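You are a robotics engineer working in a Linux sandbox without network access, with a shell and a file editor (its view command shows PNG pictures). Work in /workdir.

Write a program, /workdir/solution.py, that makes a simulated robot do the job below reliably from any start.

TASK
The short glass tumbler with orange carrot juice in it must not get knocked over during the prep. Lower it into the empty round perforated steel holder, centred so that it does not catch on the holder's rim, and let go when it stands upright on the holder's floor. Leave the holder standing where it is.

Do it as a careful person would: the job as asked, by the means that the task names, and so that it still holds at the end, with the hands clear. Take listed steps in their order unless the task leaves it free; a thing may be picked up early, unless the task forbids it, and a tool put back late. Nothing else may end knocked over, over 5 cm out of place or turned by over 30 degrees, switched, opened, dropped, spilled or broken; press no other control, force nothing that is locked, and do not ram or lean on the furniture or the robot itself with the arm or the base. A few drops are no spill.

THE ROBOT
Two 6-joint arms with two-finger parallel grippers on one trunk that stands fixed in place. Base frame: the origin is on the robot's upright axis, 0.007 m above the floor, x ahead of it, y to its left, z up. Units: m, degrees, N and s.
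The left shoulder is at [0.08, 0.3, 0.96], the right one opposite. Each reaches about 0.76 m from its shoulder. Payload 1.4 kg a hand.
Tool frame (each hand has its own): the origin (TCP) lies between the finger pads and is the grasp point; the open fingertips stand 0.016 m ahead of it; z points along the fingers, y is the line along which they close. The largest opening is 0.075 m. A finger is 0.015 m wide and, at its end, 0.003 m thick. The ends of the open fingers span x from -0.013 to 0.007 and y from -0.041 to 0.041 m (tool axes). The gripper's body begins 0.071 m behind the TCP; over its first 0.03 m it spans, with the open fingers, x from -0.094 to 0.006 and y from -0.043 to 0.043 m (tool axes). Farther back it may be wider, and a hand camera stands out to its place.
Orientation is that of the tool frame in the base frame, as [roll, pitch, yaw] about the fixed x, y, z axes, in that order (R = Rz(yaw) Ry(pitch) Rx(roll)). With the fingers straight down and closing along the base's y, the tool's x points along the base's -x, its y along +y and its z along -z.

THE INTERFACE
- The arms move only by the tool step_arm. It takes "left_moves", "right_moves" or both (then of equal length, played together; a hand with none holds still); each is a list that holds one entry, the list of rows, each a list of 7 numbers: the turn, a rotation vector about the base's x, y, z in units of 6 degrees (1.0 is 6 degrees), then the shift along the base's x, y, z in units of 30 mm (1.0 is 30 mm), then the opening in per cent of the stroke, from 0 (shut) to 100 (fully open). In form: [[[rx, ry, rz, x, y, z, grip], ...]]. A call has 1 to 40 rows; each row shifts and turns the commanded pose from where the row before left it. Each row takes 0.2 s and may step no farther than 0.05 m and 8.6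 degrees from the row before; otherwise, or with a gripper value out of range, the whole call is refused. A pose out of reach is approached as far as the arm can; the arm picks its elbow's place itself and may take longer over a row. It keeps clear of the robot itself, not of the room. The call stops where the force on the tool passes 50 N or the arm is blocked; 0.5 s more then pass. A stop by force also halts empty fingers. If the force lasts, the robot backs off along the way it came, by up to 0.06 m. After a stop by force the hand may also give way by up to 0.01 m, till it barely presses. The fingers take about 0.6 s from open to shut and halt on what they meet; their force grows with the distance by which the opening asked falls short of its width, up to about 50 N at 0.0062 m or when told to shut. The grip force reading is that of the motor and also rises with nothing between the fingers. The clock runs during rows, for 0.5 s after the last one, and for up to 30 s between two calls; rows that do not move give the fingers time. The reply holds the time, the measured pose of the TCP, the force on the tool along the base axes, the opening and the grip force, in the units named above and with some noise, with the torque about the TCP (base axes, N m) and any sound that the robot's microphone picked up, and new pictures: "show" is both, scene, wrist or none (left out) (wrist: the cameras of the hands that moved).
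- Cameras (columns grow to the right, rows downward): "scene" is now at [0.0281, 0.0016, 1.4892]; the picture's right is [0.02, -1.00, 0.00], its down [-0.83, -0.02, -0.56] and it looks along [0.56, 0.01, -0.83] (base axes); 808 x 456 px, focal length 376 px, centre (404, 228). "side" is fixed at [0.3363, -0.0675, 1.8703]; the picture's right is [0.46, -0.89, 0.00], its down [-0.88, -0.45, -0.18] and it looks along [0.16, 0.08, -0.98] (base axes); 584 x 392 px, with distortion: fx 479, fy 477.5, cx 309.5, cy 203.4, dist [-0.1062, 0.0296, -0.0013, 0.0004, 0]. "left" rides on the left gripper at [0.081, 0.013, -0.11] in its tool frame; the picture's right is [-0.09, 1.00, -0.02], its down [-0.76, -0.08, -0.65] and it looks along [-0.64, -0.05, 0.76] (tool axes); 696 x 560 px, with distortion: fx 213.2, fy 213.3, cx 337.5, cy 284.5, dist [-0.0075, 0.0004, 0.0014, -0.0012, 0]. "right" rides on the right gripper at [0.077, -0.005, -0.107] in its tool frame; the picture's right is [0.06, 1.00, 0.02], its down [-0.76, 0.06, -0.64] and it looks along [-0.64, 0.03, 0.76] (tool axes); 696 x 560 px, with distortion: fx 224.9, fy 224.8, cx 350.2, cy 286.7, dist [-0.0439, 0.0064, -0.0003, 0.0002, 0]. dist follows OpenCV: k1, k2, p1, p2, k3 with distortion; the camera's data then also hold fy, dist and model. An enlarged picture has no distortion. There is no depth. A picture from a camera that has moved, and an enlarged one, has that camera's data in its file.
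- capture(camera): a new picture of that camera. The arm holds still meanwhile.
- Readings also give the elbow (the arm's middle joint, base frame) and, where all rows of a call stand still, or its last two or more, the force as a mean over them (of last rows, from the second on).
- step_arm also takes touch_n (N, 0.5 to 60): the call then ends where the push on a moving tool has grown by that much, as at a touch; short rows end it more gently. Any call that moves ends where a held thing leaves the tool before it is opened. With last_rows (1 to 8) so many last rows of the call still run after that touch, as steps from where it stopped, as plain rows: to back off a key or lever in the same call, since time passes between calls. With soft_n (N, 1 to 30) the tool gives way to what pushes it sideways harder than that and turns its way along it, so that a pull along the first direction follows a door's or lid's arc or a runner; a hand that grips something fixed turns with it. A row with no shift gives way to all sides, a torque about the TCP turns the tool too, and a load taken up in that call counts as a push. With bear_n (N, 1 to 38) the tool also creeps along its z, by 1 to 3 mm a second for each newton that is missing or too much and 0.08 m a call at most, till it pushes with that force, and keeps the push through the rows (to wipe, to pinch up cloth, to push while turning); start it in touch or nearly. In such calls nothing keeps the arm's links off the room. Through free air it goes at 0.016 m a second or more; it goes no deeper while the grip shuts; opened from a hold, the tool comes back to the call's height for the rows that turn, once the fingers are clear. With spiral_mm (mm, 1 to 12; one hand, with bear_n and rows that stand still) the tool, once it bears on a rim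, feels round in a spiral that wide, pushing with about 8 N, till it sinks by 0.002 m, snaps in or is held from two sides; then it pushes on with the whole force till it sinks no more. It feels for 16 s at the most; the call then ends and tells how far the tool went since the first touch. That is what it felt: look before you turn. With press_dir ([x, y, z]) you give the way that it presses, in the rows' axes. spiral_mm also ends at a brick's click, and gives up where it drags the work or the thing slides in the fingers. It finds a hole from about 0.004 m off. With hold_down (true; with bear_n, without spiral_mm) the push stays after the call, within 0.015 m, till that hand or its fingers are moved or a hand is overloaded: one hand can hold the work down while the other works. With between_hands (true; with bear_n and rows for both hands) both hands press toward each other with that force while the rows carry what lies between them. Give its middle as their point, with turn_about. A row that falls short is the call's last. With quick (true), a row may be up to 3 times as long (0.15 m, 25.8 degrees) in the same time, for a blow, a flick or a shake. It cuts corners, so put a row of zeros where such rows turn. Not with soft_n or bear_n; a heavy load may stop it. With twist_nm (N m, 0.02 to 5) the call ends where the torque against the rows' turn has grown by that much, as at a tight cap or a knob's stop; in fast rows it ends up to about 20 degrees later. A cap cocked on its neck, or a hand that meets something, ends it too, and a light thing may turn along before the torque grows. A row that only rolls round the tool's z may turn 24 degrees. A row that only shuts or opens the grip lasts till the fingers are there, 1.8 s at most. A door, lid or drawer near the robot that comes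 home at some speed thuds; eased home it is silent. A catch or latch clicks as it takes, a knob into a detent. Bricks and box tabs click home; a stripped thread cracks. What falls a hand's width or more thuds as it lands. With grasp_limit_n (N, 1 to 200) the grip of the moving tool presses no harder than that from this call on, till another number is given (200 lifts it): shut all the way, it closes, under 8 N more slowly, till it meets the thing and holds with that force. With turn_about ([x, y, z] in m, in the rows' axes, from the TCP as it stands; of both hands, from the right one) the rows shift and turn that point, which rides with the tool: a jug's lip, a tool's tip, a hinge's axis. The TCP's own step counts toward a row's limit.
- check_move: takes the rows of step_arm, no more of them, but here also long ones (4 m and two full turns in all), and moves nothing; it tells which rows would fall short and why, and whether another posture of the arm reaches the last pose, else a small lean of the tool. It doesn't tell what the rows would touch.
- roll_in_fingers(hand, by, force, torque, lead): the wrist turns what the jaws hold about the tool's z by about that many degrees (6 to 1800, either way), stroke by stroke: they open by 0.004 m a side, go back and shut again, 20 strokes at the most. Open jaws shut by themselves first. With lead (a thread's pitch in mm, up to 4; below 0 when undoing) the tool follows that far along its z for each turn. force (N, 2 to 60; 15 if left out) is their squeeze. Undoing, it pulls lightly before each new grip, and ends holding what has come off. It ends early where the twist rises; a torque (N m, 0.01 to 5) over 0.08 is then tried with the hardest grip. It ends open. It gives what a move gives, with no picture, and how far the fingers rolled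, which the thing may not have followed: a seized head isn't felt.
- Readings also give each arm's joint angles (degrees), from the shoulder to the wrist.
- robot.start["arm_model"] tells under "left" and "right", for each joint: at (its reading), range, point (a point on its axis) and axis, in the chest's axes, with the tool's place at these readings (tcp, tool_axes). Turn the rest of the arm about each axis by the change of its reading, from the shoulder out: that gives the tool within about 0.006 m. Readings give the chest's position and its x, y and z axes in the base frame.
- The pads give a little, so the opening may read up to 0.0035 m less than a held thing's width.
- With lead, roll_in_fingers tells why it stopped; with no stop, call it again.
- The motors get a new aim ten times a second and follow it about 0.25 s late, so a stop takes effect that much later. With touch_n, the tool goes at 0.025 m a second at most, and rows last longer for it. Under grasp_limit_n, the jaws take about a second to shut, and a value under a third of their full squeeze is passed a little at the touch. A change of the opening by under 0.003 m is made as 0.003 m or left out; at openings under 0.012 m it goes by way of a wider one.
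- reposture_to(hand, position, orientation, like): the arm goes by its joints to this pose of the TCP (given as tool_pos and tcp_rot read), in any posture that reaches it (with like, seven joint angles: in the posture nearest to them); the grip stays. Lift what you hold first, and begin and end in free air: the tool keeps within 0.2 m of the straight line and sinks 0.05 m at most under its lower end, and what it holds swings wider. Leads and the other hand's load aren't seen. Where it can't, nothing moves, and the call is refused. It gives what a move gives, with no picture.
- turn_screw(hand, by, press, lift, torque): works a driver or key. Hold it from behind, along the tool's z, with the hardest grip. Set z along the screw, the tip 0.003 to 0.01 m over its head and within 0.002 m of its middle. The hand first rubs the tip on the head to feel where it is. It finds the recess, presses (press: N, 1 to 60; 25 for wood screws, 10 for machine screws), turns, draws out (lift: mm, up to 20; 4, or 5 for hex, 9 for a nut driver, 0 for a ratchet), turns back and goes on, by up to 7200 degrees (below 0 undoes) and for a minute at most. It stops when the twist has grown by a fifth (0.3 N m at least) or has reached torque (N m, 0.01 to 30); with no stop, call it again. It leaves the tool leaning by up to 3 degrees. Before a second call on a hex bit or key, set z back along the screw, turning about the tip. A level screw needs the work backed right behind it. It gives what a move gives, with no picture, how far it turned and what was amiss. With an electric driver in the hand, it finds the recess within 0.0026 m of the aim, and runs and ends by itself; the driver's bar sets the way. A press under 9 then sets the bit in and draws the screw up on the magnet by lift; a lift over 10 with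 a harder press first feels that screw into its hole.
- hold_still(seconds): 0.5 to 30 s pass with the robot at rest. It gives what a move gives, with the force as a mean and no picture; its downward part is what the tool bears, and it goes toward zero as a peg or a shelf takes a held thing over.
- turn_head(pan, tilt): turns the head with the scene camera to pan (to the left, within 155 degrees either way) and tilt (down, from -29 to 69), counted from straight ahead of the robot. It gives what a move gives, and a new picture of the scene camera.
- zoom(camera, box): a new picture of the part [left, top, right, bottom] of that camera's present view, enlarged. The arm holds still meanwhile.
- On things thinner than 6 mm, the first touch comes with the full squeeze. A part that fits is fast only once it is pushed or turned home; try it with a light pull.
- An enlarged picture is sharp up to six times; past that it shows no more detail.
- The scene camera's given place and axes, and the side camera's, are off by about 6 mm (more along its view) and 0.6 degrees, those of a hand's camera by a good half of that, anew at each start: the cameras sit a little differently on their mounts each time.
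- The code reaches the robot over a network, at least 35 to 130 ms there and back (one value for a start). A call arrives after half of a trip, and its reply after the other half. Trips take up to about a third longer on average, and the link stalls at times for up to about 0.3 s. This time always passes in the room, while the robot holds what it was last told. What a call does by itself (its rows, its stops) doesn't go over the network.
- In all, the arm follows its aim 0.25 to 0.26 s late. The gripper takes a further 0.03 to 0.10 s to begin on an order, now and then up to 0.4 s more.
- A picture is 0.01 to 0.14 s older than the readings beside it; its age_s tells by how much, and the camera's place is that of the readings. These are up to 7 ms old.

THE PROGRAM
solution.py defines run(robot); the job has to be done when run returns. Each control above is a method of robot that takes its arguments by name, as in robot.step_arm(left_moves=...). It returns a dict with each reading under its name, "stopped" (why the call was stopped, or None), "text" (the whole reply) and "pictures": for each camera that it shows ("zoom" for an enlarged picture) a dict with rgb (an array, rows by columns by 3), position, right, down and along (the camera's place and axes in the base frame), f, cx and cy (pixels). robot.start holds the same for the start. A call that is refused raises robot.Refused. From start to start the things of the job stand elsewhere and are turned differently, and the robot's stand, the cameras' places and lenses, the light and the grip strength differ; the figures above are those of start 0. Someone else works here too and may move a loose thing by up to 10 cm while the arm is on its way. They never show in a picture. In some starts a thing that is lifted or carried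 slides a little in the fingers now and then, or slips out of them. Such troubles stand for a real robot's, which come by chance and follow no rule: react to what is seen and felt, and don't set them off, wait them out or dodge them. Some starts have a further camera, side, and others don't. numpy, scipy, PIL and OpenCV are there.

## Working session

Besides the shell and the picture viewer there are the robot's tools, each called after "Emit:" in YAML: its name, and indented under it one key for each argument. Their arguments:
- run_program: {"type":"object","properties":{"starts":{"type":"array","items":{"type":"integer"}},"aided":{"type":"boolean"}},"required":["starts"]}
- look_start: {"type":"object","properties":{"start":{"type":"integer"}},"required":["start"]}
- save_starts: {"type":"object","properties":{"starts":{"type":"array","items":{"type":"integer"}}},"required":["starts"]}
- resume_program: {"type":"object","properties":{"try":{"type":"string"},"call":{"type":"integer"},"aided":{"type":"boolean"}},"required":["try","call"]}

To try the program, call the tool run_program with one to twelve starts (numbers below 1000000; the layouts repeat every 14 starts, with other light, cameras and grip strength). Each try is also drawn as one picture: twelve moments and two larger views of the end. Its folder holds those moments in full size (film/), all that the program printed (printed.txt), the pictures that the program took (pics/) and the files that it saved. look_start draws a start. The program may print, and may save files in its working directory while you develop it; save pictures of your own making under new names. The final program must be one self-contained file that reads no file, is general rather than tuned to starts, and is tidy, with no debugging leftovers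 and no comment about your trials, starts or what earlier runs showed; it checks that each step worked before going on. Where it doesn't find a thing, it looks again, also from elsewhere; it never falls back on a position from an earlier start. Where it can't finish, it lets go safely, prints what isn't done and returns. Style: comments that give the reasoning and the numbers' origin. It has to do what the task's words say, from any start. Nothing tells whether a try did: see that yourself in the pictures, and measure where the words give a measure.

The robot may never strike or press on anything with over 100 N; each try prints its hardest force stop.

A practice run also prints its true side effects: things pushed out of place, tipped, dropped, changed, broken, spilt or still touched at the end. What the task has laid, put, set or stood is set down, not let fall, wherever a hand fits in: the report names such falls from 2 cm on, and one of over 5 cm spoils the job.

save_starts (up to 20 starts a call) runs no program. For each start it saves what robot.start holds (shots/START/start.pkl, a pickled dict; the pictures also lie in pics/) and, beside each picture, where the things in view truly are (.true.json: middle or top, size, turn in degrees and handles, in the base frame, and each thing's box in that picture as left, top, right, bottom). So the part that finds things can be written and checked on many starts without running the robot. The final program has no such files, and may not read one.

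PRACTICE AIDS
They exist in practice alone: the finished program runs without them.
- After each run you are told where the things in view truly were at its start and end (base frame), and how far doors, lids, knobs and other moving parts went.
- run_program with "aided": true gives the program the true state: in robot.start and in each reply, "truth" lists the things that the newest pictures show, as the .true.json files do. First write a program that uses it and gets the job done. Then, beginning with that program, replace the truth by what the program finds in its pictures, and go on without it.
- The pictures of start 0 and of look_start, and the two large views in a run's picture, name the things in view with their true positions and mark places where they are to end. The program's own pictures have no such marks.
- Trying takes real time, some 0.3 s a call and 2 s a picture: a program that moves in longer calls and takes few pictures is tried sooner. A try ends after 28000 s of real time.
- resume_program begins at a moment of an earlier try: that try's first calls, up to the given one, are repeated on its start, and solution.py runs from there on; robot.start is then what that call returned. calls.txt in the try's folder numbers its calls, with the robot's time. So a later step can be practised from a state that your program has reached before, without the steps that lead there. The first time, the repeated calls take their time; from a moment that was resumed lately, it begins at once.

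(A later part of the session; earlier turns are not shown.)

View /workdir/my/m0.png

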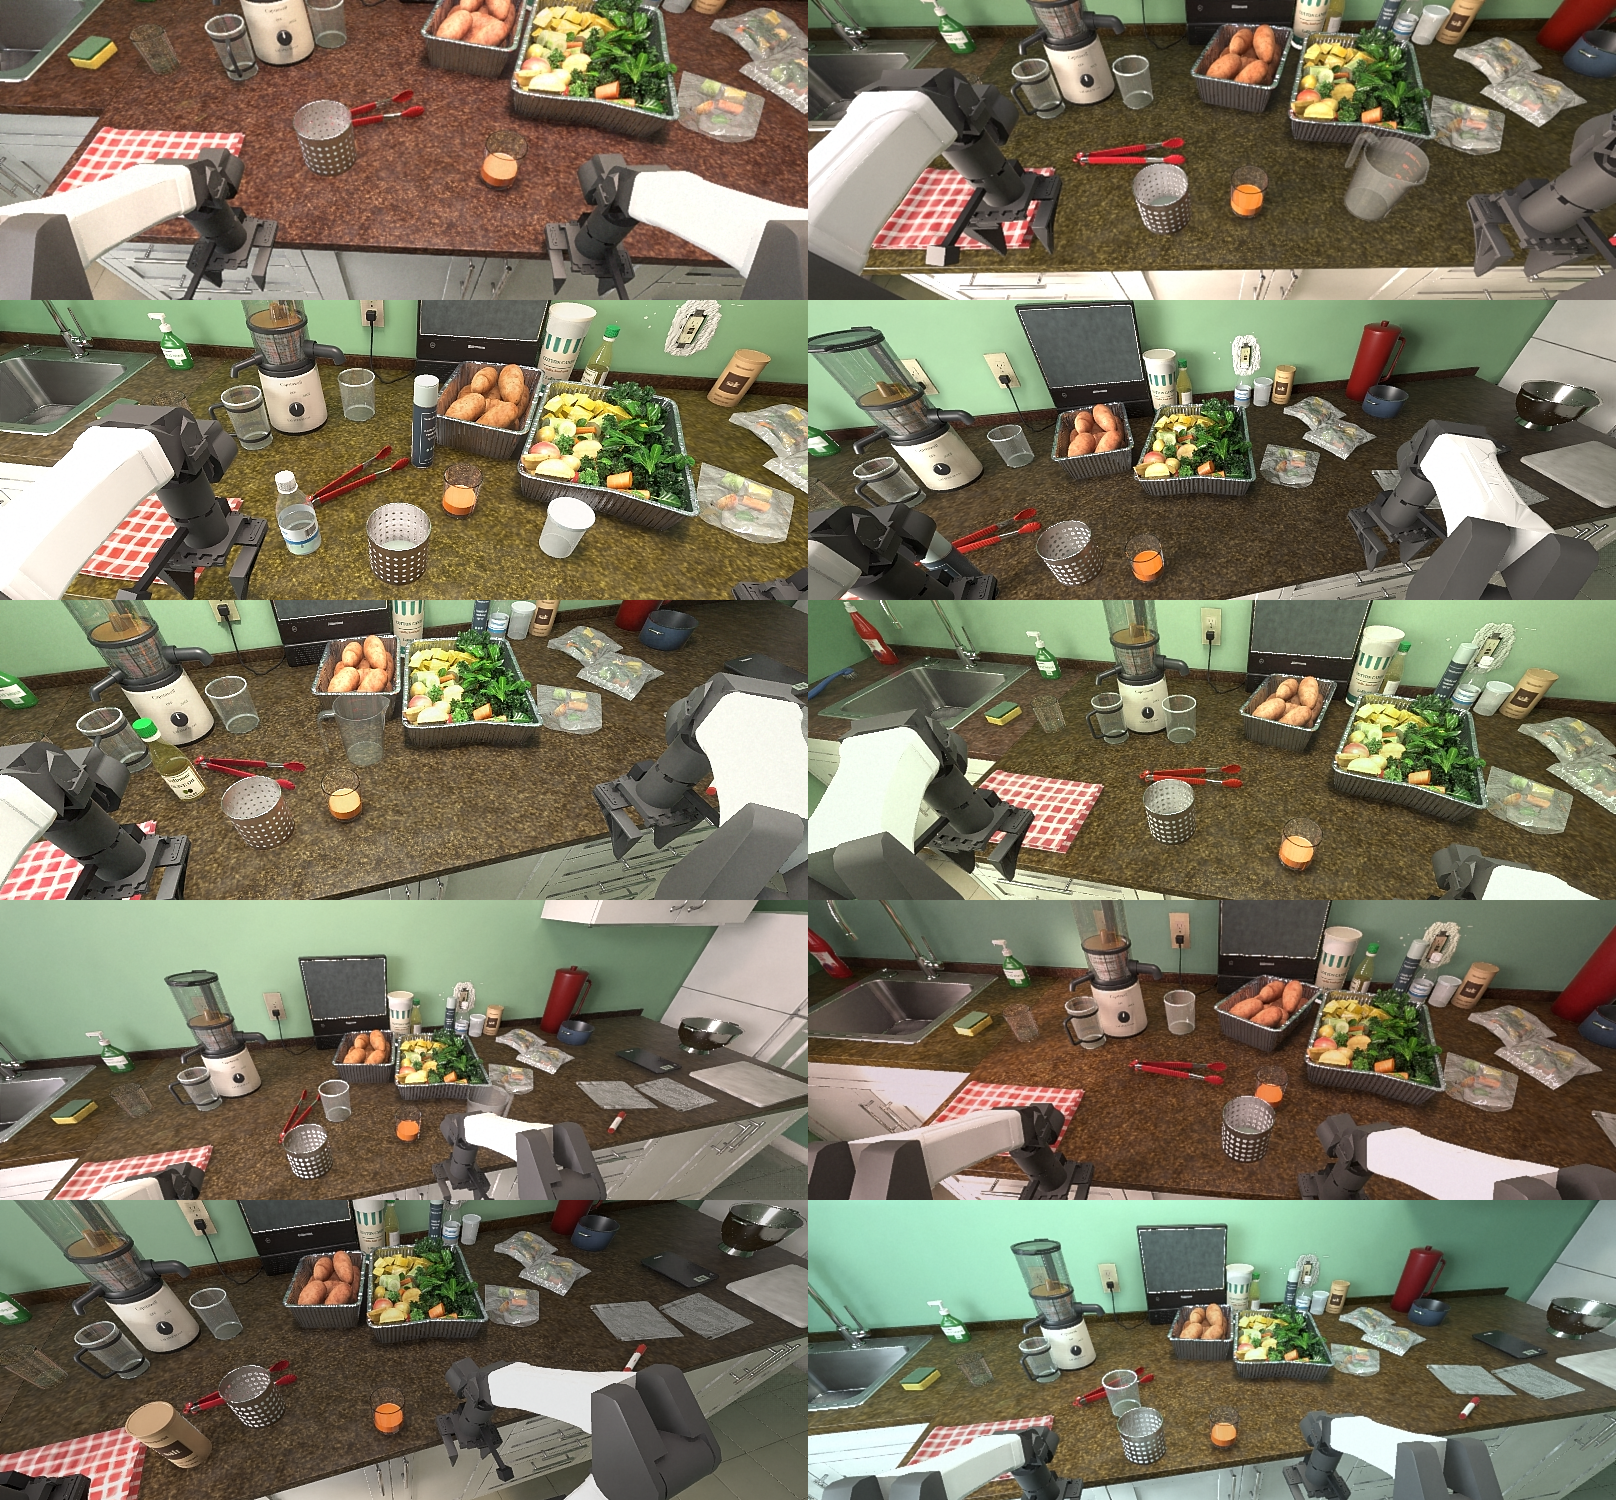

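View /workdir/my/m1.png

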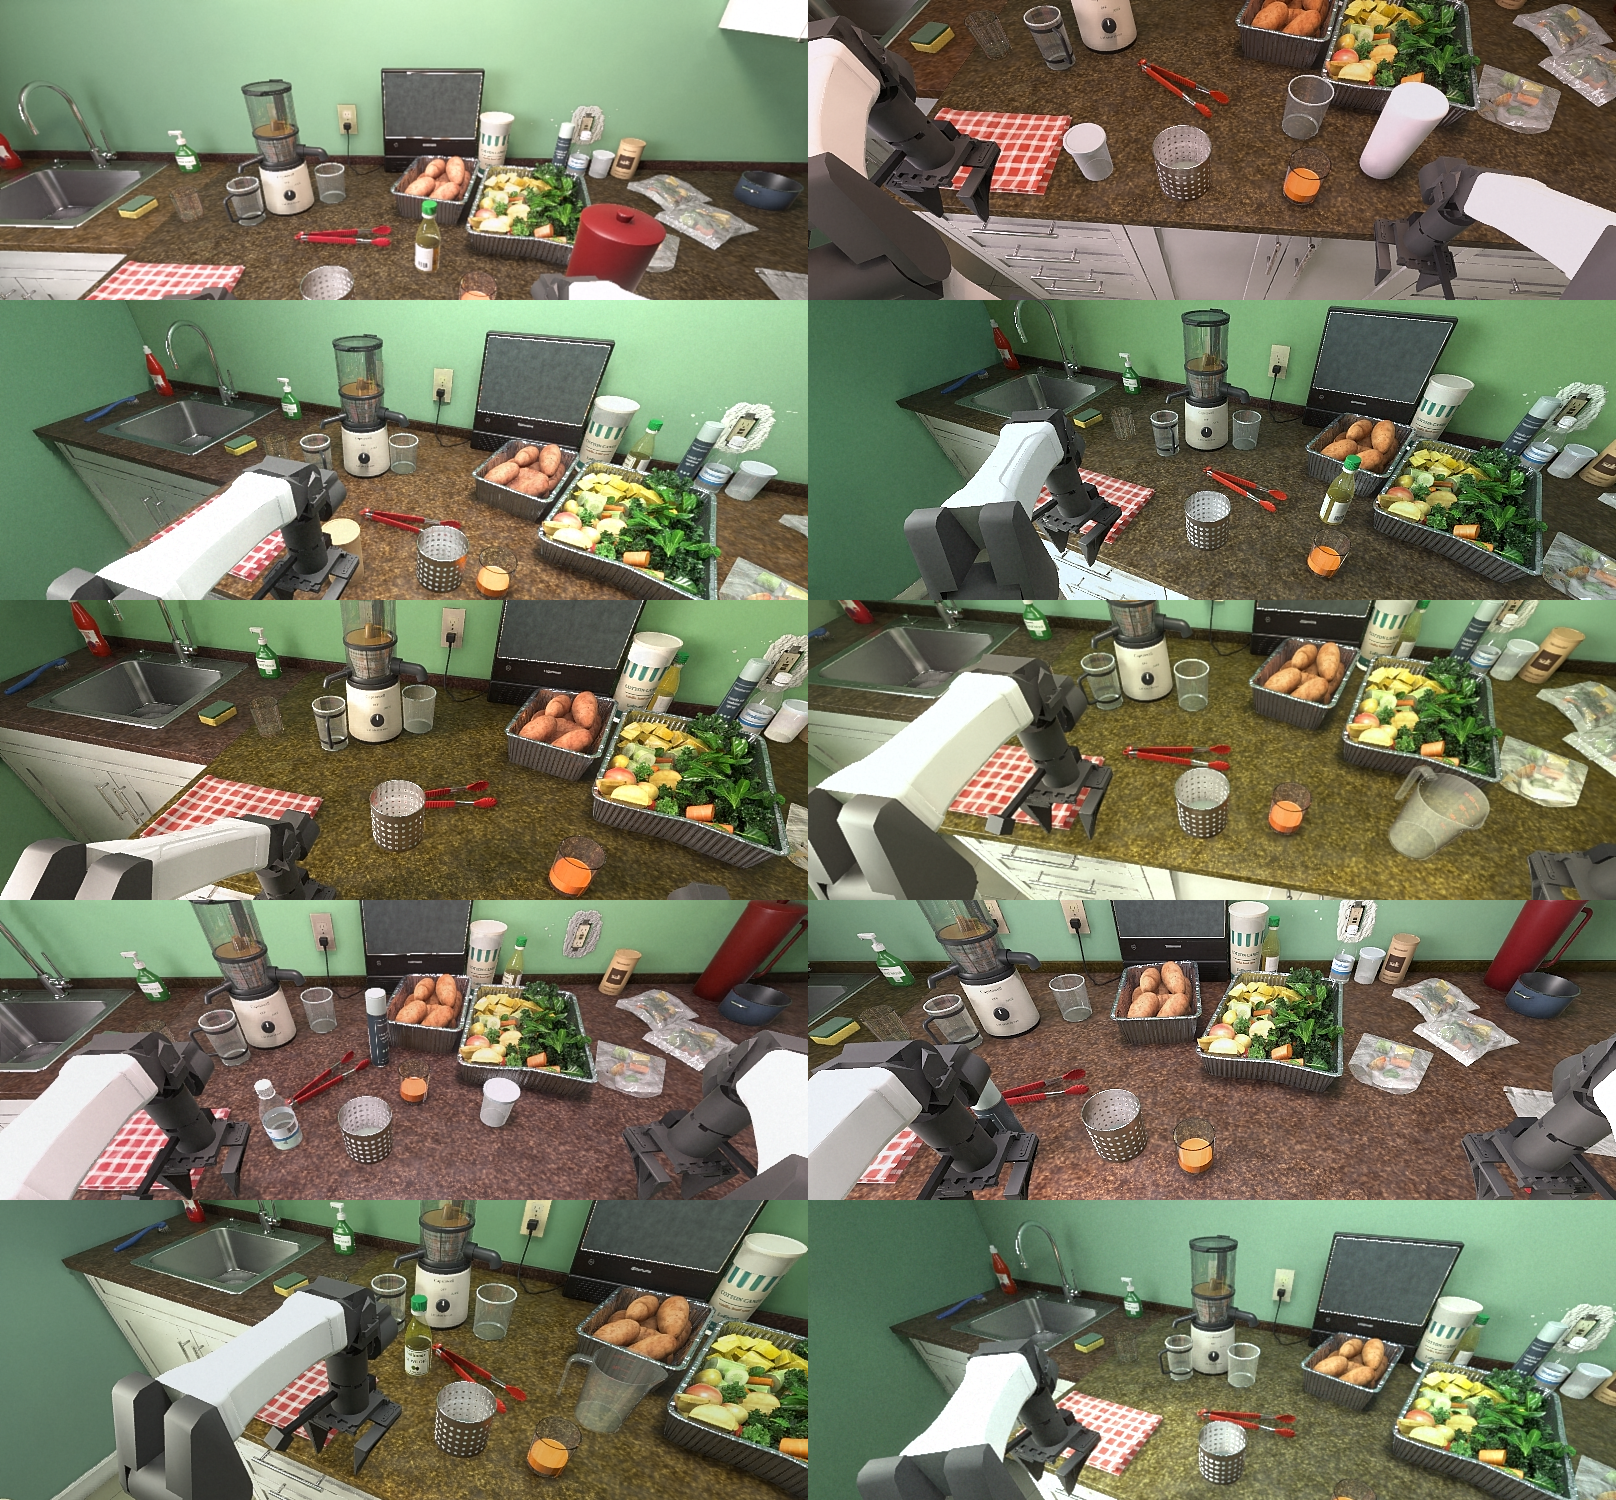

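```bash
cd /workdir && mkdir -p dev && cat > dev/kin.py <<'E'
import numpy as np
from scipy.spatial.transform import Rotation as Rot
from scipy.optimize import least_squares
class Kin:
    def __init__(s,start,hand):
        m=start['arm_model'][hand]
        s.idx=[i for i,a in enumerate(m['axis']) if np.linalg.norm(a)>0.5]
        s.at=np.array(m['at'])[s.idx]; s.rng=np.array(m['range'])[s.idx]
        c=np.array(start['chest position'])
        s.pt=np.array(m['point'])[s.idx]+c; s.ax=np.array(m['axis'])[s.idx]
        s.ax/=np.linalg.norm(s.ax,axis=1)[:,None]
        s.tcp=np.array(m['tcp'])+c; s.R=Rot.from_matrix(np.array(m['tool_axes']).T).as_matrix()
    def fk(s,q):
        R=np.eye(3);t=np.zeros(3);pts=[]
        for i in range(6):
            Ri=Rot.from_rotvec(s.ax[i]*np.radians(q[i]-s.at[i])).as_matrix()
            pts.append(R@s.pt[i]+t)
            t=t+R@(s.pt[i]-Ri@s.pt[i]);R=R@Ri
        return R@s.tcp+t,R@s.R,np.array(pts)
    def ik(s,p,R,q0=None):
        def f(q):
            a,b,_=s.fk(q)
            return np.r_[(a-p)*10,Rot.from_matrix(b@R.T).as_rotvec()]
        r=least_squares(f,s.at if q0 is None else q0,bounds=(s.rng[:,0],s.rng[:,1]))
        return r.x,np.linalg.norm(r.fun)
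def toolR(az,tilt):
    a,t=np.radians([az,tilt])
    u=np.array([np.cos(a),np.sin(a),0]);up=np.array([0,0,1.])
    z=u*np.sin(t)-up*np.cos(t);x=-u*np.cos(t)-up*np.sin(t)
    return np.c_[x,np.cross(z,x),z]
E
cat > dev/reach.py <<'E'
import sys;sys.path.insert(0,'dev')
from kin import *
import pickle,json,glob
for s in range(14):
    d=pickle.load(open(f'shots/{s}/start.pkl','rb'))
    th={}
    for f in glob.glob(f'shots/{s}/pics/*.true.json'):
        for t in json.load(open(f))['things']: th[t['name']]=t
    T=np.array(th['tumbler']['centre']);H=np.array(th['steel cutlery holder']['centre']);z0=th['tumbler']['foot_top_z'][0]
    out=[]
    for hand in('left','right'):
        k=Kin(d,hand)
        res=[]
        for P,h in((T,0.085),(T,0.11),(H,0.205),(H,0.088)):
            v=P[:2]-k.pt[0][:2];az=np.degrees(np.arctan2(v[1],v[0]))
            best=None
            lo,hi=0,100
            if k.ik(np.r_[P[:2],z0+h],toolR(az,hi))[1]<1e-3:
                for _ in range(7):
                    m=(lo+hi)/2
                    if k.ik(np.r_[P[:2],z0+h],toolR(az,m))[1]<1e-3: hi=m
                    else: lo=m
                best=round(hi)
            res.append(best)
        out.append((hand,res))
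    print(s,T[:2],H[:2],out,np.round(d['left_tool_pos'],2),np.round(d['right_tool_pos'],2),np.round(d['right_tcp_rot']))
E
python3 dev/reach.py
```

```text
0 [ 0.546 -0.18 ] [0.595 0.172] [('left', [59, 62, 47, 31]), ('right', [20, 23, 81, 67])] [0.3  0.3  0.89] [ 0.3  -0.3   0.88] [-180.   -0. -180.]
1 [ 0.477 -0.093] [0.459 0.089] [('left', [35, 38, 30, 11]), ('right', [13, 17, 48, 32])] [0.31 0.3  1.03] [ 0.24 -0.46  1.03] [180.   0. 180.]
2 [ 0.625 -0.076] [0.467 0.044] [('left', [60, 62, 38, 19]), ('right', [45, 47, 47, 30])] [0.31 0.3  1.03] [ 0.24 -0.46  1.03] [-179.   -0.  180.]
3 [ 0.448 -0.003] [0.513 0.154] [('left', [20, 24, 38, 18]), ('right', [20, 23, 66, 52])] [0.31 0.3  1.03] [ 0.24 -0.46  1.03] [180.   0. 180.]Traceback (most recent call last):
  File "/workdir/dev/reach.py", line 18, in <module>
    if k.ik(np.r_[P[:2],z0+h],toolR(az,hi))[1]<1e-3:
       ~~~~^^^^^^^^^^^^^^^^^^^^^^^^^^^^^^^^
  File "/workdir/dev/kin.py", line 24, in ik
    r=least_squares(f,s.at if q0 is None else q0,bounds=(s.rng[:,0],s.rng[:,1]))
    return func(*args, **kwargs)
    raise ValueError("Initial guess is outside of provided bounds")
ValueError: Initial guess is outside of provided bounds
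```

```bash
cd /workdir && sed -i 's/s.at if q0 is None else q0,bounds/np.clip(s.at if q0 is None else q0,s.rng[:,0]+.1,s.rng[:,1]-.1),bounds/' dev/kin.py && python3 dev/reach.py; python3 - <<'E'
import pickle
for s in range(20):
    d=pickle.load(open(f'/workdir/shots/{s}/start.pkl','rb'))
    print(s,d['left_joint angles'],d['right_joint angles'],d['left_tool_pos'],d['right_tool_pos'],list(d['pictures']))
E
```

```text
0 [ 0.546 -0.18 ] [0.595 0.172] [('left', [59, 62, 47, 31]), ('right', [20, 23, 81, 67])] [0.3  0.3  0.89] [ 0.3  -0.3   0.88] [-180.   -0. -180.]
1 [ 0.477 -0.093] [0.459 0.089] [('left', [35, 38, 30, 11]), ('right', [13, 17, 48, 32])] [0.31 0.3  1.03] [ 0.24 -0.46  1.03] [180.   0. 180.]
2 [ 0.625 -0.076] [0.467 0.044] [('left', [60, 62, 38, 19]), ('right', [45, 47, 47, 30])] [0.31 0.3  1.03] [ 0.24 -0.46  1.03] [-179.   -0.  180.]
3 [ 0.448 -0.003] [0.513 0.154] [('left', [20, 24, 38, 18]), ('right', [20, 23, 66, 52])] [0.31 0.3  1.03] [ 0.24 -0.46  1.03] [180.   0. 180.]
4 [ 0.542 -0.007] [0.532 0.165] [('left', [36, 39, 39, 20]), ('right', [34, 38, 70, 55])] [0.31 0.3  1.03] [ 0.24 -0.46  1.03] [179.  -0. 180.]
5 [ 0.48  -0.061] [0.499 0.232] [('left', [33, 36, 31, 12]), ('right', [18, 22, 77, 62])] [0.23 0.46 1.03] [ 0.31 -0.3   0.88] [-180.    0. -180.]
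6 [ 0.658 -0.226] [0.613 0.07 ] [('left', [None, None, 59, 43]), ('right', [43, 46, 72, 57])] [0.4  0.3  0.89] [ 0.4  -0.3   0.88] [-180.    0. -180.]
7 [ 0.642 -0.15 ] [ 0.496 -0.08 ] [('left', [74, 77, 52, 37]), ('right', [41, 44, 37, 18])] [0.31 0.3  0.88] [ 0.3  -0.25  0.88] [180.  -1. 180.]
8 [ 0.426 -0.08 ] [0.545 0.22 ] [('left', [27, 30, 38, 20]), ('right', [9, 12, 82, 67])] [0.24 0.46 1.03] [ 0.3  -0.25  0.88] [-179.   -1. -180.]
9 [ 0.628 -0.109] [0.609 0.107] [('left', [64, 66, 54, 38]), ('right', [41, 45, 74, 60])] [0.4  0.3  0.88] [ 0.39 -0.3   0.88] [-180.   -1.  180.]
10 [ 0.611 -0.196] [0.615 0.128] [('left', [76, 79, 53, 38]), ('right', [33, 36, 78, 64])] [0.4  0.3  0.89] [ 0.4  -0.3   0.88] [-180.    0. -179.]
11 [ 0.468 -0.1  ] [0.452 0.144] [('left', [36, 39, 29, 9]), ('right', [12, 16, 56, 41])] [0.24 0.46 1.03] [ 0.31 -0.3   0.88] [-180.    0.  180.]
12 [0.568 0.004] [0.566 0.124] [('left', [40, 42, 47, 29]), ('right', [41, 43, 70, 55])] [0.31 0.3  1.03] [ 0.24 -0.46  1.03] [180.   0. 180.]
13 [0.55  0.018] [0.507 0.308] [('left', [34, 38, 30, 12]), ('right', [38, 41, 98, 82])] [0.24 0.46 1.03] [ 0.31 -0.3   0.88] [ 180.    0. -180.]
0 [-0.3, 7.6, 0.0, 117.8, 55.0, 89.7, -0.3] [0.3, 8.0, 0.0, 118.5, 54.0, 90.3, -0.2] [0.3039, 0.3005, 0.8885] [0.3029, -0.3001, 0.8841] ['scene', 'right', 'left', 'side']
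1 [-0.3, 4.8, 0.0, 87.4, 87.4, 89.6, -0.2] [-36.2, 1.4, 0.0, 90.9, 87.6, 89.7, -35.8] [0.3068, 0.3005, 1.0331] [0.2379, -0.4607, 1.0338] ['scene', 'right', 'left', 'side']
2 [0.3, 4.8, 0.0, 87.5, 87.6, 89.7, -0.3] [-36.2, 1.3, 0.0, 90.9, 87.5, 90.6, -36.0] [0.3058, 0.2981, 1.0329] [0.2364, -0.4631, 1.0344] ['scene', 'right', 'left', 'side']
3 [0.0, 4.8, 0.0, 87.7, 87.6, 90.5, -0.3] [-36.2, 1.4, 0.0, 90.9, 87.6, 89.8, -36.0] [0.3051, 0.3013, 1.032] [0.2379, -0.4614, 1.0336] ['scene', 'right', 'left', 'side']
4 [0.4, 4.8, 0.0, 87.4, 87.6, 89.7, -0.2] [-36.2, 1.5, 0.0, 90.9, 88.2, 89.6, -35.9] [0.3062, 0.2978, 1.033] [0.2358, -0.4595, 1.0336] ['scene', 'right', 'left', 'side']
5 [-36.2, 1.4, 0.0, 90.9, 88.2, 90.2, -35.9] [-0.3, 7.9, 0.0, 118.4, 53.6, 90.3, -0.3] [0.2345, 0.4606, 1.034] [0.3057, -0.3027, 0.8846] ['scene', 'right', 'left', 'side']
6 [-0.3, 26.6, 0.0, 93.0, 60.6, 90.4, -0.4] [0.1, 26.8, 0.0, 93.3, 59.8, 90.3, -0.3] [0.3958, 0.3032, 0.8869] [0.3976, -0.3005, 0.8843] ['scene', 'right', 'left', 'side']
7 [-0.3, 7.8, 0.0, 118.3, 53.5, 90.2, -0.3] [10.9, 7.7, 0.0, 118.8, 54.2, 89.9, 11.0] [0.3069, 0.3022, 0.885] [0.296, -0.2456, 0.8846] ['scene', 'right', 'left', 'side']
8 [-36.2, 1.4, 0.0, 90.8, 87.6, 90.3, -35.9] [10.9, 7.8, 0.0, 118.8, 54.1, 90.4, 10.9] [0.2368, 0.4623, 1.034] [0.2959, -0.2472, 0.8838] ['scene', 'right', 'left', 'side']
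9 [-0.3, 26.8, 0.0, 93.3, 60.0, 89.8, -0.2] [-0.3, 26.8, 0.0, 93.5, 60.4, 90.4, -0.2] [0.3963, 0.3011, 0.8844] [0.3937, -0.3031, 0.8838] ['scene', 'right', 'left', 'side']
10 [-0.1, 26.6, 0.0, 93.3, 60.2, 89.5, -0.3] [0.3, 26.7, 0.0, 93.5, 59.8, 90.5, -0.3] [0.396, 0.2996, 0.8856] [0.3969, -0.2997, 0.8842] ['scene', 'right', 'left', 'side']
11 [-36.2, 1.4, 0.0, 90.8, 87.6, 90.3, -36.0] [-0.2, 7.8, 0.0, 118.4, 53.4, 90.4, -0.1] [0.2367, 0.4627, 1.0344] [0.3066, -0.3021, 0.8848] ['scene', 'right', 'left', 'side']
12 [0.3, 4.8, 0.0, 87.5, 87.6, 90.4, -0.2] [-36.2, 1.3, 0.0, 90.8, 87.7, 89.4, -35.9] [0.3057, 0.3002, 1.0331] [0.2382, -0.4602, 1.0339] ['scene', 'right', 'left', 'side']
13 [-36.2, 1.4, 0.0, 90.8, 87.5, 90.3, -36.0] [0.1, 8.0, 0.0, 118.4, 53.5, 89.6, -0.2] [0.237, 0.4628, 1.0343] [0.306, -0.2985, 0.884] ['scene', 'right', 'left', 'side']
14 [0.3, 7.6, 0.0, 117.9, 54.8, 90.4, -0.3] [-0.3, 8.0, 0.0, 118.4, 54.0, 89.3, -0.2] [0.3042, 0.3001, 0.8882] [0.3038, -0.2994, 0.8843] ['scene', 'right', 'left', 'side']
15 [0.3, 4.7, 0.0, 87.5, 87.4, 90.3, -0.2] [-36.2, 1.4, 0.0, 90.8, 87.6, 90.3, -35.8] [0.3061, 0.2998, 1.0334] [0.2372, -0.4621, 1.0343] ['scene', 'right', 'left', 'side']
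16 [-0.3, 4.9, 0.0, 87.5, 87.6, 90.2, -0.2] [-36.2, 1.3, 0.0, 90.9, 87.5, 90.6, -36.0] [0.3058, 0.302, 1.0326] [0.2364, -0.4632, 1.0343] ['scene', 'right', 'left', 'side']
17 [-0.2, 4.8, 0.0, 87.7, 87.7, 89.7, -0.3] [-36.2, 1.4, 0.0, 90.9, 87.6, 89.8, -36.0] [0.3049, 0.3004, 1.0322] [0.2377, -0.4613, 1.0337] ['scene', 'right', 'left', 'side']
18 [0.1, 4.9, 0.0, 87.4, 87.5, 90.5, -0.2] [-36.2, 1.5, 0.0, 90.9, 88.2, 89.7, -35.9] [0.3064, 0.3011, 1.0328] [0.2359, -0.4595, 1.0335] ['scene', 'right', 'left', 'side']
19 [-36.2, 1.4, 0.0, 90.9, 88.2, 89.5, -35.9] [-0.3, 7.9, 0.0, 118.3, 53.5, 90.3, -0.3] [0.2361, 0.4593, 1.0341] [0.3063, -0.3022, 0.8843] ['scene', 'right', 'left', 'side']
```

```bash
cd /workdir && cat > dev/base.py <<'E'
import pickle,cv2
def pose(r,hand):
    return np.array(r[hand+'_tool_pos']),Rot.from_euler('xyz',r[hand+'_tcp_rot'],degrees=True).as_matrix()
def rows_to(p0,R0,p1,R1,grip,step=0.03,turn=6.):
    rv=np.degrees(Rot.from_matrix(R1@R0.T).as_rotvec());d=p1-p0
    n=max(1,int(np.ceil(max(np.linalg.norm(d)/step,np.linalg.norm(rv)/turn))))
    return [[*map(float,rv/n/6),*map(float,d/n/0.03),float(grip)]]*n
def savepic(name,pic):
    cv2.imwrite(name+'.png',pic['rgb'][:,:,::-1]);pickle.dump(pic,open(name+'.pkl','wb'))
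E
cat > dev/p1.py <<'E'
def run(robot):
    r=robot.start
    print(r['truth'])
    def go(hand,p,R,g,**k):
        nonlocal r
        p0,R0=pose(r,hand)
        r=robot.step_arm(**{hand+'_moves':[rows_to(p0,R0,np.array(p),R,g)]},**k)
        print('GO',p,r['text'])
    def zoom(name,P,half):
        c=robot.start['pictures']['scene']
        v=np.array(P)-c['position'];u=c['f']*v@c['right']/(v@c['along'])+c['cx'];w=c['f']*v@c['down']/(v@c['along'])+c['cy']
        z=robot.zoom(camera='scene',box=[int(u-half),int(w-half),int(u+half),int(w+half)])
        print(z['text'],z.keys(),{k:(v if k!='rgb' else v.shape) for k,v in z['pictures']['zoom'].items()})
        savepic(name,z['pictures']['zoom'])
    th={t['name']:t for t in r['truth']} if isinstance(r['truth'],list) else {t['name']:t for t in r['truth']['things']}
    zoom('a_tumbler',th['tumbler']['centre'],40)
    zoom('a_holder',th['steel cutlery holder']['centre'],50)
    go('left',[0.33,0.25,1.12],toolR(-10,30),100)
    go('left',[0.36,0.05,1.2],toolR(-60,70),100,show='both')
    zoom('b1',pose(r,'left')[0]-0.05*pose(r,'left')[1][:,2],110)
    # finger plane facing the camera
    c=robot.start['pictures']['scene']['position']
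    P=np.array([0.36,0.02,1.16]);v=P-c;v/=np.linalg.norm(v)
    z=np.array([0.0,-1,0]);z-=v*(z@v);z/=np.linalg.norm(z)
    go('left',P,np.c_[v,np.cross(z,v),z],100,show='both')
    zoom('b2',pose(r,'left')[0]-0.05*pose(r,'left')[1][:,2],80)
    go('left',P,np.c_[v,np.cross(z,v),z],0,show='both')
    zoom('b3',pose(r,'left')[0]-0.05*pose(r,'left')[1][:,2],80)
    go('left',P,np.c_[np.cross(v,z),v,z],0,show='both')
    zoom('b4',pose(r,'left')[0]-0.07*pose(r,'left')[1][:,2],110)
    go('left',P,np.c_[v,np.cross(z,v),z],30,show='both')
    go('left',P,np.c_[np.cross(-v,z),-v,z],0,show='both')
    zoom('b5',pose(r,'left')[0]-0.07*pose(r,'left')[1][:,2],110)
E
cat dev/kin.py dev/base.py dev/p1.py > solution.py
```

```text
(no output)
```

Emit:
run_program:
  starts: [1]
  aided: true

```text
start 1: the program ran to its end; ended at 21 s after 14 calls; force stops 0; side effects: none; picture: runs/002_start1/film.png
truly, at the start (base frame, m): tumbler middle [0.477, -0.093, 0.948], turned -172.0 degrees; cutlery holder top [0.459, 0.089, 0.904], turned 42.0 degrees; measuring jug middle [0.486, -0.366, 0.974], turned 18.0 degrees; steel cutlery holder middle [0.459, 0.089, 0.955], turned 42.0 degrees; tea towel middle [0.502, 0.544, 0.904], its own corners [[0.383, 0.38, 0.903], [0.388, 0.382, 0.904], [0.387, 0.388, 0.906], [0.387, 0.393, 0.908]], 26% lying open; tongs middle [0.657, 0.186, 0.917], turned -86.0 degrees; spinach leaf middle [0.633, -0.493, 0.984], turned -115.0 degrees; kale sprig middle [0.641, -0.515, 0.968], turned -80.0 degrees; spinach leaf middle [0.649, -0.439, 0.981], turned -132.0 degrees; carrot chunk middle [0.658, -0.443, 0.968], turned -112.0 degrees; kale sprig middle [0.677, -0.51, 0.993], turned 172.0 degrees; kale sprig middle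 [0.67, -0.482, 0.945], turned 63.0 degrees
truly, at the end (base frame, m): tumbler middle [0.477, -0.093, 0.948], turned -172.0 degrees; cutlery holder top [0.459, 0.089, 0.904], turned 42.0 degrees; steel cutlery holder middle [0.459, 0.089, 0.955], turned 42.0 degrees; measuring jug middle [0.486, -0.366, 0.974], turned 18.0 degrees; spinach leaf middle [0.633, -0.493, 0.984], turned -115.0 degrees; tongs middle [0.657, 0.186, 0.917], turned -86.0 degrees; kale sprig middle [0.641, -0.515, 0.968], turned -80.0 degrees; spinach leaf middle [0.649, -0.439, 0.981], turned -132.0 degrees; carrot chunk middle [0.658, -0.443, 0.968], turned -112.0 degrees; kale sprig middle [0.677, -0.51, 0.993], turned 172.0 degrees; kale sprig middle [0.67, -0.482, 0.945], turned 63.0 degrees
, '2.07 times; it has an f, cx and cy of its own', 'truth', 'pictures']) {'position': array([ 0.0279, -0.0021,  1.4891]), 'right': array([-0.0281, -0.9996,  0.    ]), 'down': array([-0.8322,  0.0234, -0.554 ]), 'along': array([ 0.5537, -0.0156, -0.8325]), 'f': 645.3, 'cx': 547.0, 'cy': 352.4, 'age_s': 0.019, 'rgb': (456, 808, 3)}
GO [0.36 0.02 1.16] t: 16.9
left_tool_pos: [0.3661, 0.0216, 1.1594]
left_tcp_rot: [92.8, 45.0, 3.8]
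left_contact_force: [3.8, 0.2, -1.1]
left_moment: [-0.1, -0.04, -0.04]
left_grip_width: 0.0221
left_finger_force: 0.1
left_joint angles: [23.0, -11.5, 0.0, 118.9, -12.7, 24.9, -49.3]
left_elbow: [0.03, 0.3131, 1.2189]
right_tool_pos: [0.2379, -0.4606, 1.0338]
right_tcp_rot: [179.8, 0.3, 179.6]
right_contact_force: [0.0, 0.6, 0.2]
right_moment: [0.02, 0.01, 0.0]
right_grip_width: 0.075
right_finger_force: 0.1
right_joint angles: [-36.2, 1.4, 0.0, 90.9, 87.6, 89.7, -35.8]
right_elbow: [0.0808, -0.316, 1.2241]
left joints allow a turn about the tool's z of: [60.0, -170.0]
chest position: [0.0, 0.0, 0.9601]
chest axes: [[1.0, 0.0, 0.0], [0.0, 1.0, 0.0], [0.0, 0.0, 1.0]]
head pan, tilt: [-1.6, 56.4]
GO [0.36 0.02 1.16] t: 20.4
left_tool_pos: [0.3578, 0.0209, 1.1647]
left_tcp_rot: [89.7, -28.2, 2.2]
left_contact_force: [1.1, 0.9, 2.9]
left_moment: [0.03, 0.05, -0.01]
left_grip_width: 0.0
left_finger_force: 39.4
left_joint angles: [24.3, -12.5, 0.0, 133.7, -31.9, 26.3, -117.6]
left_elbow: [0.0257, 0.3152, 1.2179]
left hand out of reach, approached as far as the arm can: row 14 (row 14: joint 6 at its end (1 is at the shoulder); short by 0.0 m and 7.0 degrees)
right_tool_pos: [0.2379, -0.4606, 1.0338]
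right_tcp_rot: [179.8, 0.3, 179.6]
right_contact_force: [0.2, -0.5, -0.2]
right_moment: [-0.01, -0.01, -0.02]
right_grip_width: 0.075
right_finger_force: 0.0
right_joint angles: [-36.2, 1.4, 0.0, 90.9, 87.6, 89.7, -35.8]
right_elbow: [0.0808, -0.316, 1.2241]
left joints allow a turn about the tool's z of: [0.0, -230.0]
chest position: [0.0, 0.0, 0.9601]
chest axes: [[1.0, 0.0, 0.0], [0.0, 1.0, 0.0], [0.0, 0.0, 1.0]]
head pan, tilt: [-1.6, 56.4]
2.07 times; it has an f, cx and cy of its own dict_keys(['stopped', 'text', '2.07 times; it has an f, cx and cy of its own', 'truth', 'pictures']) {'position': array([ 0.0279, -0.0021,  1.4891]), 'right': array([-0.0281, -0.9996,  0.    ]), 'down': array([-0.8322,  0.0234, -0.5539]), 'along': array([ 0.5537, -0.0156, -0.8326]), 'f': 645.3, 'cx': 551.2, 'cy': 358.6, 'age_s': 0.022, 'rgb': (456, 808, 3)}
```

```bash
cd /workdir && ls -R runs | head -70; head -c 5000 runs/002_start1/printed.txt; cat runs/002_start1/calls.txt | cut -c1-200; cd runs/002_start1; python3 -c "
import cv2,numpy as np,glob
f=lambda n:cv2.imread(glob.glob('**/'+n+'.png',recursive=True)[0])
cv2.imwrite('/workdir/my/p.png',np.vstack([np.hstack([f(a),f(b)]) for a,b in(('a_tumbler','a_holder'),('b1','b2'),('b3','b4'))]))"
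```

```text
runs:
002_start1

runs/002_start1:
a_holder.pkl
a_holder.png
a_tumbler.pkl
a_tumbler.png
b1.pkl
b1.png
b2.pkl
b2.png
b3.pkl
b3.png
b4.pkl
b4.png
b5.pkl
b5.png
calls.txt
film
film.png
pics
printed.txt
solution.py

runs/002_start1/film:
00_0s.png
01_5s.png
02_5s.png
03_8s.png
04_9s.png
05_9s.png
06_13s.png
07_13s.png
08_17s.png
09_20s.png
10_20s.png
11_21s.png

runs/002_start1/pics:
000_left.json
000_left.png
000_right.json
000_right.png
000_scene.json
000_scene.png
000_side.json
000_side.png
001_zoom.json
001_zoom.png
002_zoom.json
002_zoom.png
004_left.json
004_left.png
004_scene.json
004_scene.png
005_zoom.json
005_zoom.png
006_left.json
006_left.png
006_scene.json
006_scene.png
007_zoom.json
007_zoom.png
008_left.json
008_left.png
008_scene.json
008_scene.png
009_zoom.json
009_zoom.png
[{'name': 'tumbler', 'centre': [0.477, -0.093, 0.948], 'size': [0.08, 0.078, 0.092], 'yaw': -172.0, 'tilt': 0, 'foot_top_z': [0.902, 0.994]}, {'name': 'cutlery holder', 'top': [0.459, 0.089, 0.904], 'size': [0.07, 0.07], 'yaw': 42.0}, {'name': 'measuring jug', 'centre': [0.486, -0.366, 0.974], 'size': [0.173, 0.12, 0.145], 'yaw': 18.0, 'tilt': 0, 'foot_top_z': [0.902, 1.047], 'handles': [[0.563, -0.342, 0.981]]}, {'name': 'steel cutlery holder', 'centre': [0.459, 0.089, 0.955], 'size': [0.11, 0.11, 0.106], 'yaw': 42.0, 'tilt': 0, 'foot_top_z': [0.902, 1.008]}, {'name': 'tea towel', 'centre': [0.502, 0.544, 0.904], 'corners': [[0.614, 0.379, 0.903], [0.623, 0.706, 0.902], [0.395, 0.711, 0.903], [0.383, 0.38, 0.903]], 'top_z': 0.918, 'own_corners': [[0.383, 0.38, 0.903], [0.388, 0.382, 0.904], [0.387, 0.388, 0.906], [0.387, 0.393, 0.908]], 'lies_open': 0.26}, {'name': 'tongs', 'centre': [0.657, 0.186, 0.917], 'size': [0.269, 0.045, 0.03], 'yaw': -86.0, 'tilt': 0, 'foot_top_z':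 [0.902, 0.932], 'handles': [[0.64, 0.216, 0.917]]}, {'name': 'spinach leaf', 'centre': [0.633, -0.493, 0.984], 'size': [0.053, 0.029, 0.012], 'yaw': -115.0, 'tilt': 24, 'foot_top_z': [0.97, 0.997]}, {'name': 'kale sprig', 'centre': [0.641, -0.515, 0.968], 'size': [0.055, 0.045, 0.036], 'yaw': -80.0, 'tilt': 16, 'foot_top_z': [0.942, 0.993]}, {'name': 'spinach leaf', 'centre': [0.649, -0.439, 0.981], 'size': [0.042, 0.017, 0.007], 'yaw': -132.0, 'tilt': 12, 'foot_top_z': [0.973, 0.989]}, {'name': 'carrot chunk', 'centre': [0.658, -0.443, 0.968], 'size': [0.059, 0.026, 0.025], 'yaw': -112.0, 'tilt': 18, 'foot_top_z': [0.946, 0.99]}, {'name': 'kale sprig', 'centre': [0.677, -0.51, 0.993], 'size': [0.07, 0.055, 0.042], 'yaw': 172.0, 'tilt': 21, 'foot_top_z': [0.96, 1.027]}, {'name': 'kale sprig', 'centre': [0.67, -0.482, 0.945], 'size': [0.115, 0.085, 0.05], 'yaw': 63.0, 'tilt': 56, 'foot_top_z': [0.874, 1.017]}]
5.70 times; it has an f, cx and cy of its own dict_keys(['stopped', 'text', '5.70 times; it has an f, cx and cy of its own', 'truth', 'pictures']) {'position': array([ 0.0279, -0.0021,  1.4891]), 'right': array([-0.0281, -0.9996,  0.    ]), 'down': array([-0.8322,  0.0234, -0.5539]), 'along': array([ 0.5537, -0.0156, -0.8326]), 'f': 1774.5, 'cx': 210.2, 'cy': 421.8, 'age_s': 0.046, 'rgb': (456, 808, 3)}
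4.56 times; it has an f, cx and cy of its own dict_keys(['stopped', 'text', '4.56 times; it has an f, cx and cy of its own', 'truth', 'pictures']) {'position': array([ 0.0279, -0.0021,  1.4891]), 'right': array([-0.0281, -0.9996,  0.    ]), 'down': array([-0.8322,  0.0234, -0.5539]), 'along': array([ 0.5537, -0.0156, -0.8326]), 'f': 1419.6, 'cx': 622.9, 'cy': 355.7, 'age_s': 0.042, 'rgb': (456, 808, 3)}
GO [0.33, 0.25, 1.12] t: 2.1
left_tool_pos: [0.3268, 0.2504, 1.1153]
left_tcp_rot: [-179.7, 28.7, 170.3]
left_contact_force: [-0.2, 2.2, -3.1]
left_moment: [-0.03, 0.13, 0.0]
left_grip_width: 0.075
left_finger_force: 0.0
left_joint angles: [10.4, -9.5, 0.0, 83.0, 77.7, 90.1, 0.6]
left_elbow: [0.037, 0.3041, 1.2202]
right_tool_pos: [0.2379, -0.4606, 1.0338]
right_tcp_rot: [179.8, 0.3, 179.6]
right_contact_force: [0.5, 0.6, 0.1]
right_moment: [0.0, 0.02, 0.0]
right_grip_width: 0.075
right_finger_force: 0.1
right_joint angles: [-36.2, 1.4, 0.0, 90.9, 87.6, 89.7, -35.8]
right_elbow: [0.0808, -0.316, 1.2241]
left joints allow a turn about the tool's z of: [120.0, -120.0]
chest position: [0.0, 0.0, 0.9601]
chest axes: [[1.0, 0.0, 0.0], [0.0, 1.0, 0.0], [0.0, 0.0, 1.0]]
head pan, tilt: [-1.6, 56.4]
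GO [0.36, 0.05, 1.2] t: 4.9
left_tool_pos: [0.3627, 0.0534, 1.2078]
left_tcp_rot: [178.4, 71.4, 119.2]
left_contact_force: [-0.9, 0.8, 0.6]
left_moment: [0.0, 0.04, 0.13]
left_grip_width: 0.075
left_finger_force: 0.2
left_joint angles: [28.4, -12.2, 0.0, 89.7, 33.8, 61.2, -11.2]
left_elbow: [0.0291, 0.3169, 1.218]
right_tool_pos: [0.2379, -0.4607, 1.0338]
right_tcp_rot: [179.8, 0.3, 179.6]
right_contact_force: [0.6, 0.4, 0.4]
right_moment: [-0.03, 0.0, -0.02]
right_grip_width: 0.075
right_finger_force: 0.0
right_joint angles: [-36.2, 1.4, 0.0, 90.9, 87.6, 89.7, -35.8]
right_elbow: [0.0808, -0.316, 1.2241]
left joints allow a turn about the tool's z of: [100.0, -130.0]
chest position: [0.0, 0.0, 0.9601]
chest axes: [[1.0, 0.0, 0.0], [0.0, 1.0, 0.0], [0.0, 0.0, 1.0]]
head pan, tilt: [-1.6, 56.4]
2.07 times; it has an f, cx and cy of its own dict_keys(['stopped', 'text', '2.07 times; it has an f, cx and cy of its own', 'truth', 'pictures']) {'position': array([ 0.028 , -0.0021,  1.4891]), 'right': array([-0.0281, -0.9996,  0.    ]), 'down': array([-0.8322,  0.0234, -0.5539]), 'along': array([ 0.5537, -0.0156, -0.8326]), 'f': 645.3, 'cx': 578.1, 'cy': 408.3, 'age_s': 0.042, 'rgb': (456, 808, 3)}
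GO [0.36 0.02 1.16] t: 7.6
left_tool_pos: [0.3588, 0.0168, 1.1611]
left_tcp_rot: [93.4, 44.4, 4.0]
left_contact_force: [-2.7, -0.2, -0.2]
left_moment: [0.05, 0.08, 0.03]
left_grip_width: 0.075
left_finger_force: 0.1
left_joint angles: [24.5, -12.5, 0.0, 118.91 0.1 s zoom
2 0.2 s zoom
3 2.1 s step_arm
4 4.9 s step_arm
5 5.0 s zoom
6 7.6 s step_arm
7 7.8 s zoom
8 9.1 s step_arm
9 9.2 s zoom
10 12.9 s step_arm
11 13.0 s zoom
12 16.9 s step_arm
13 20.4 s step_arm
14 20.5 s zoom
```

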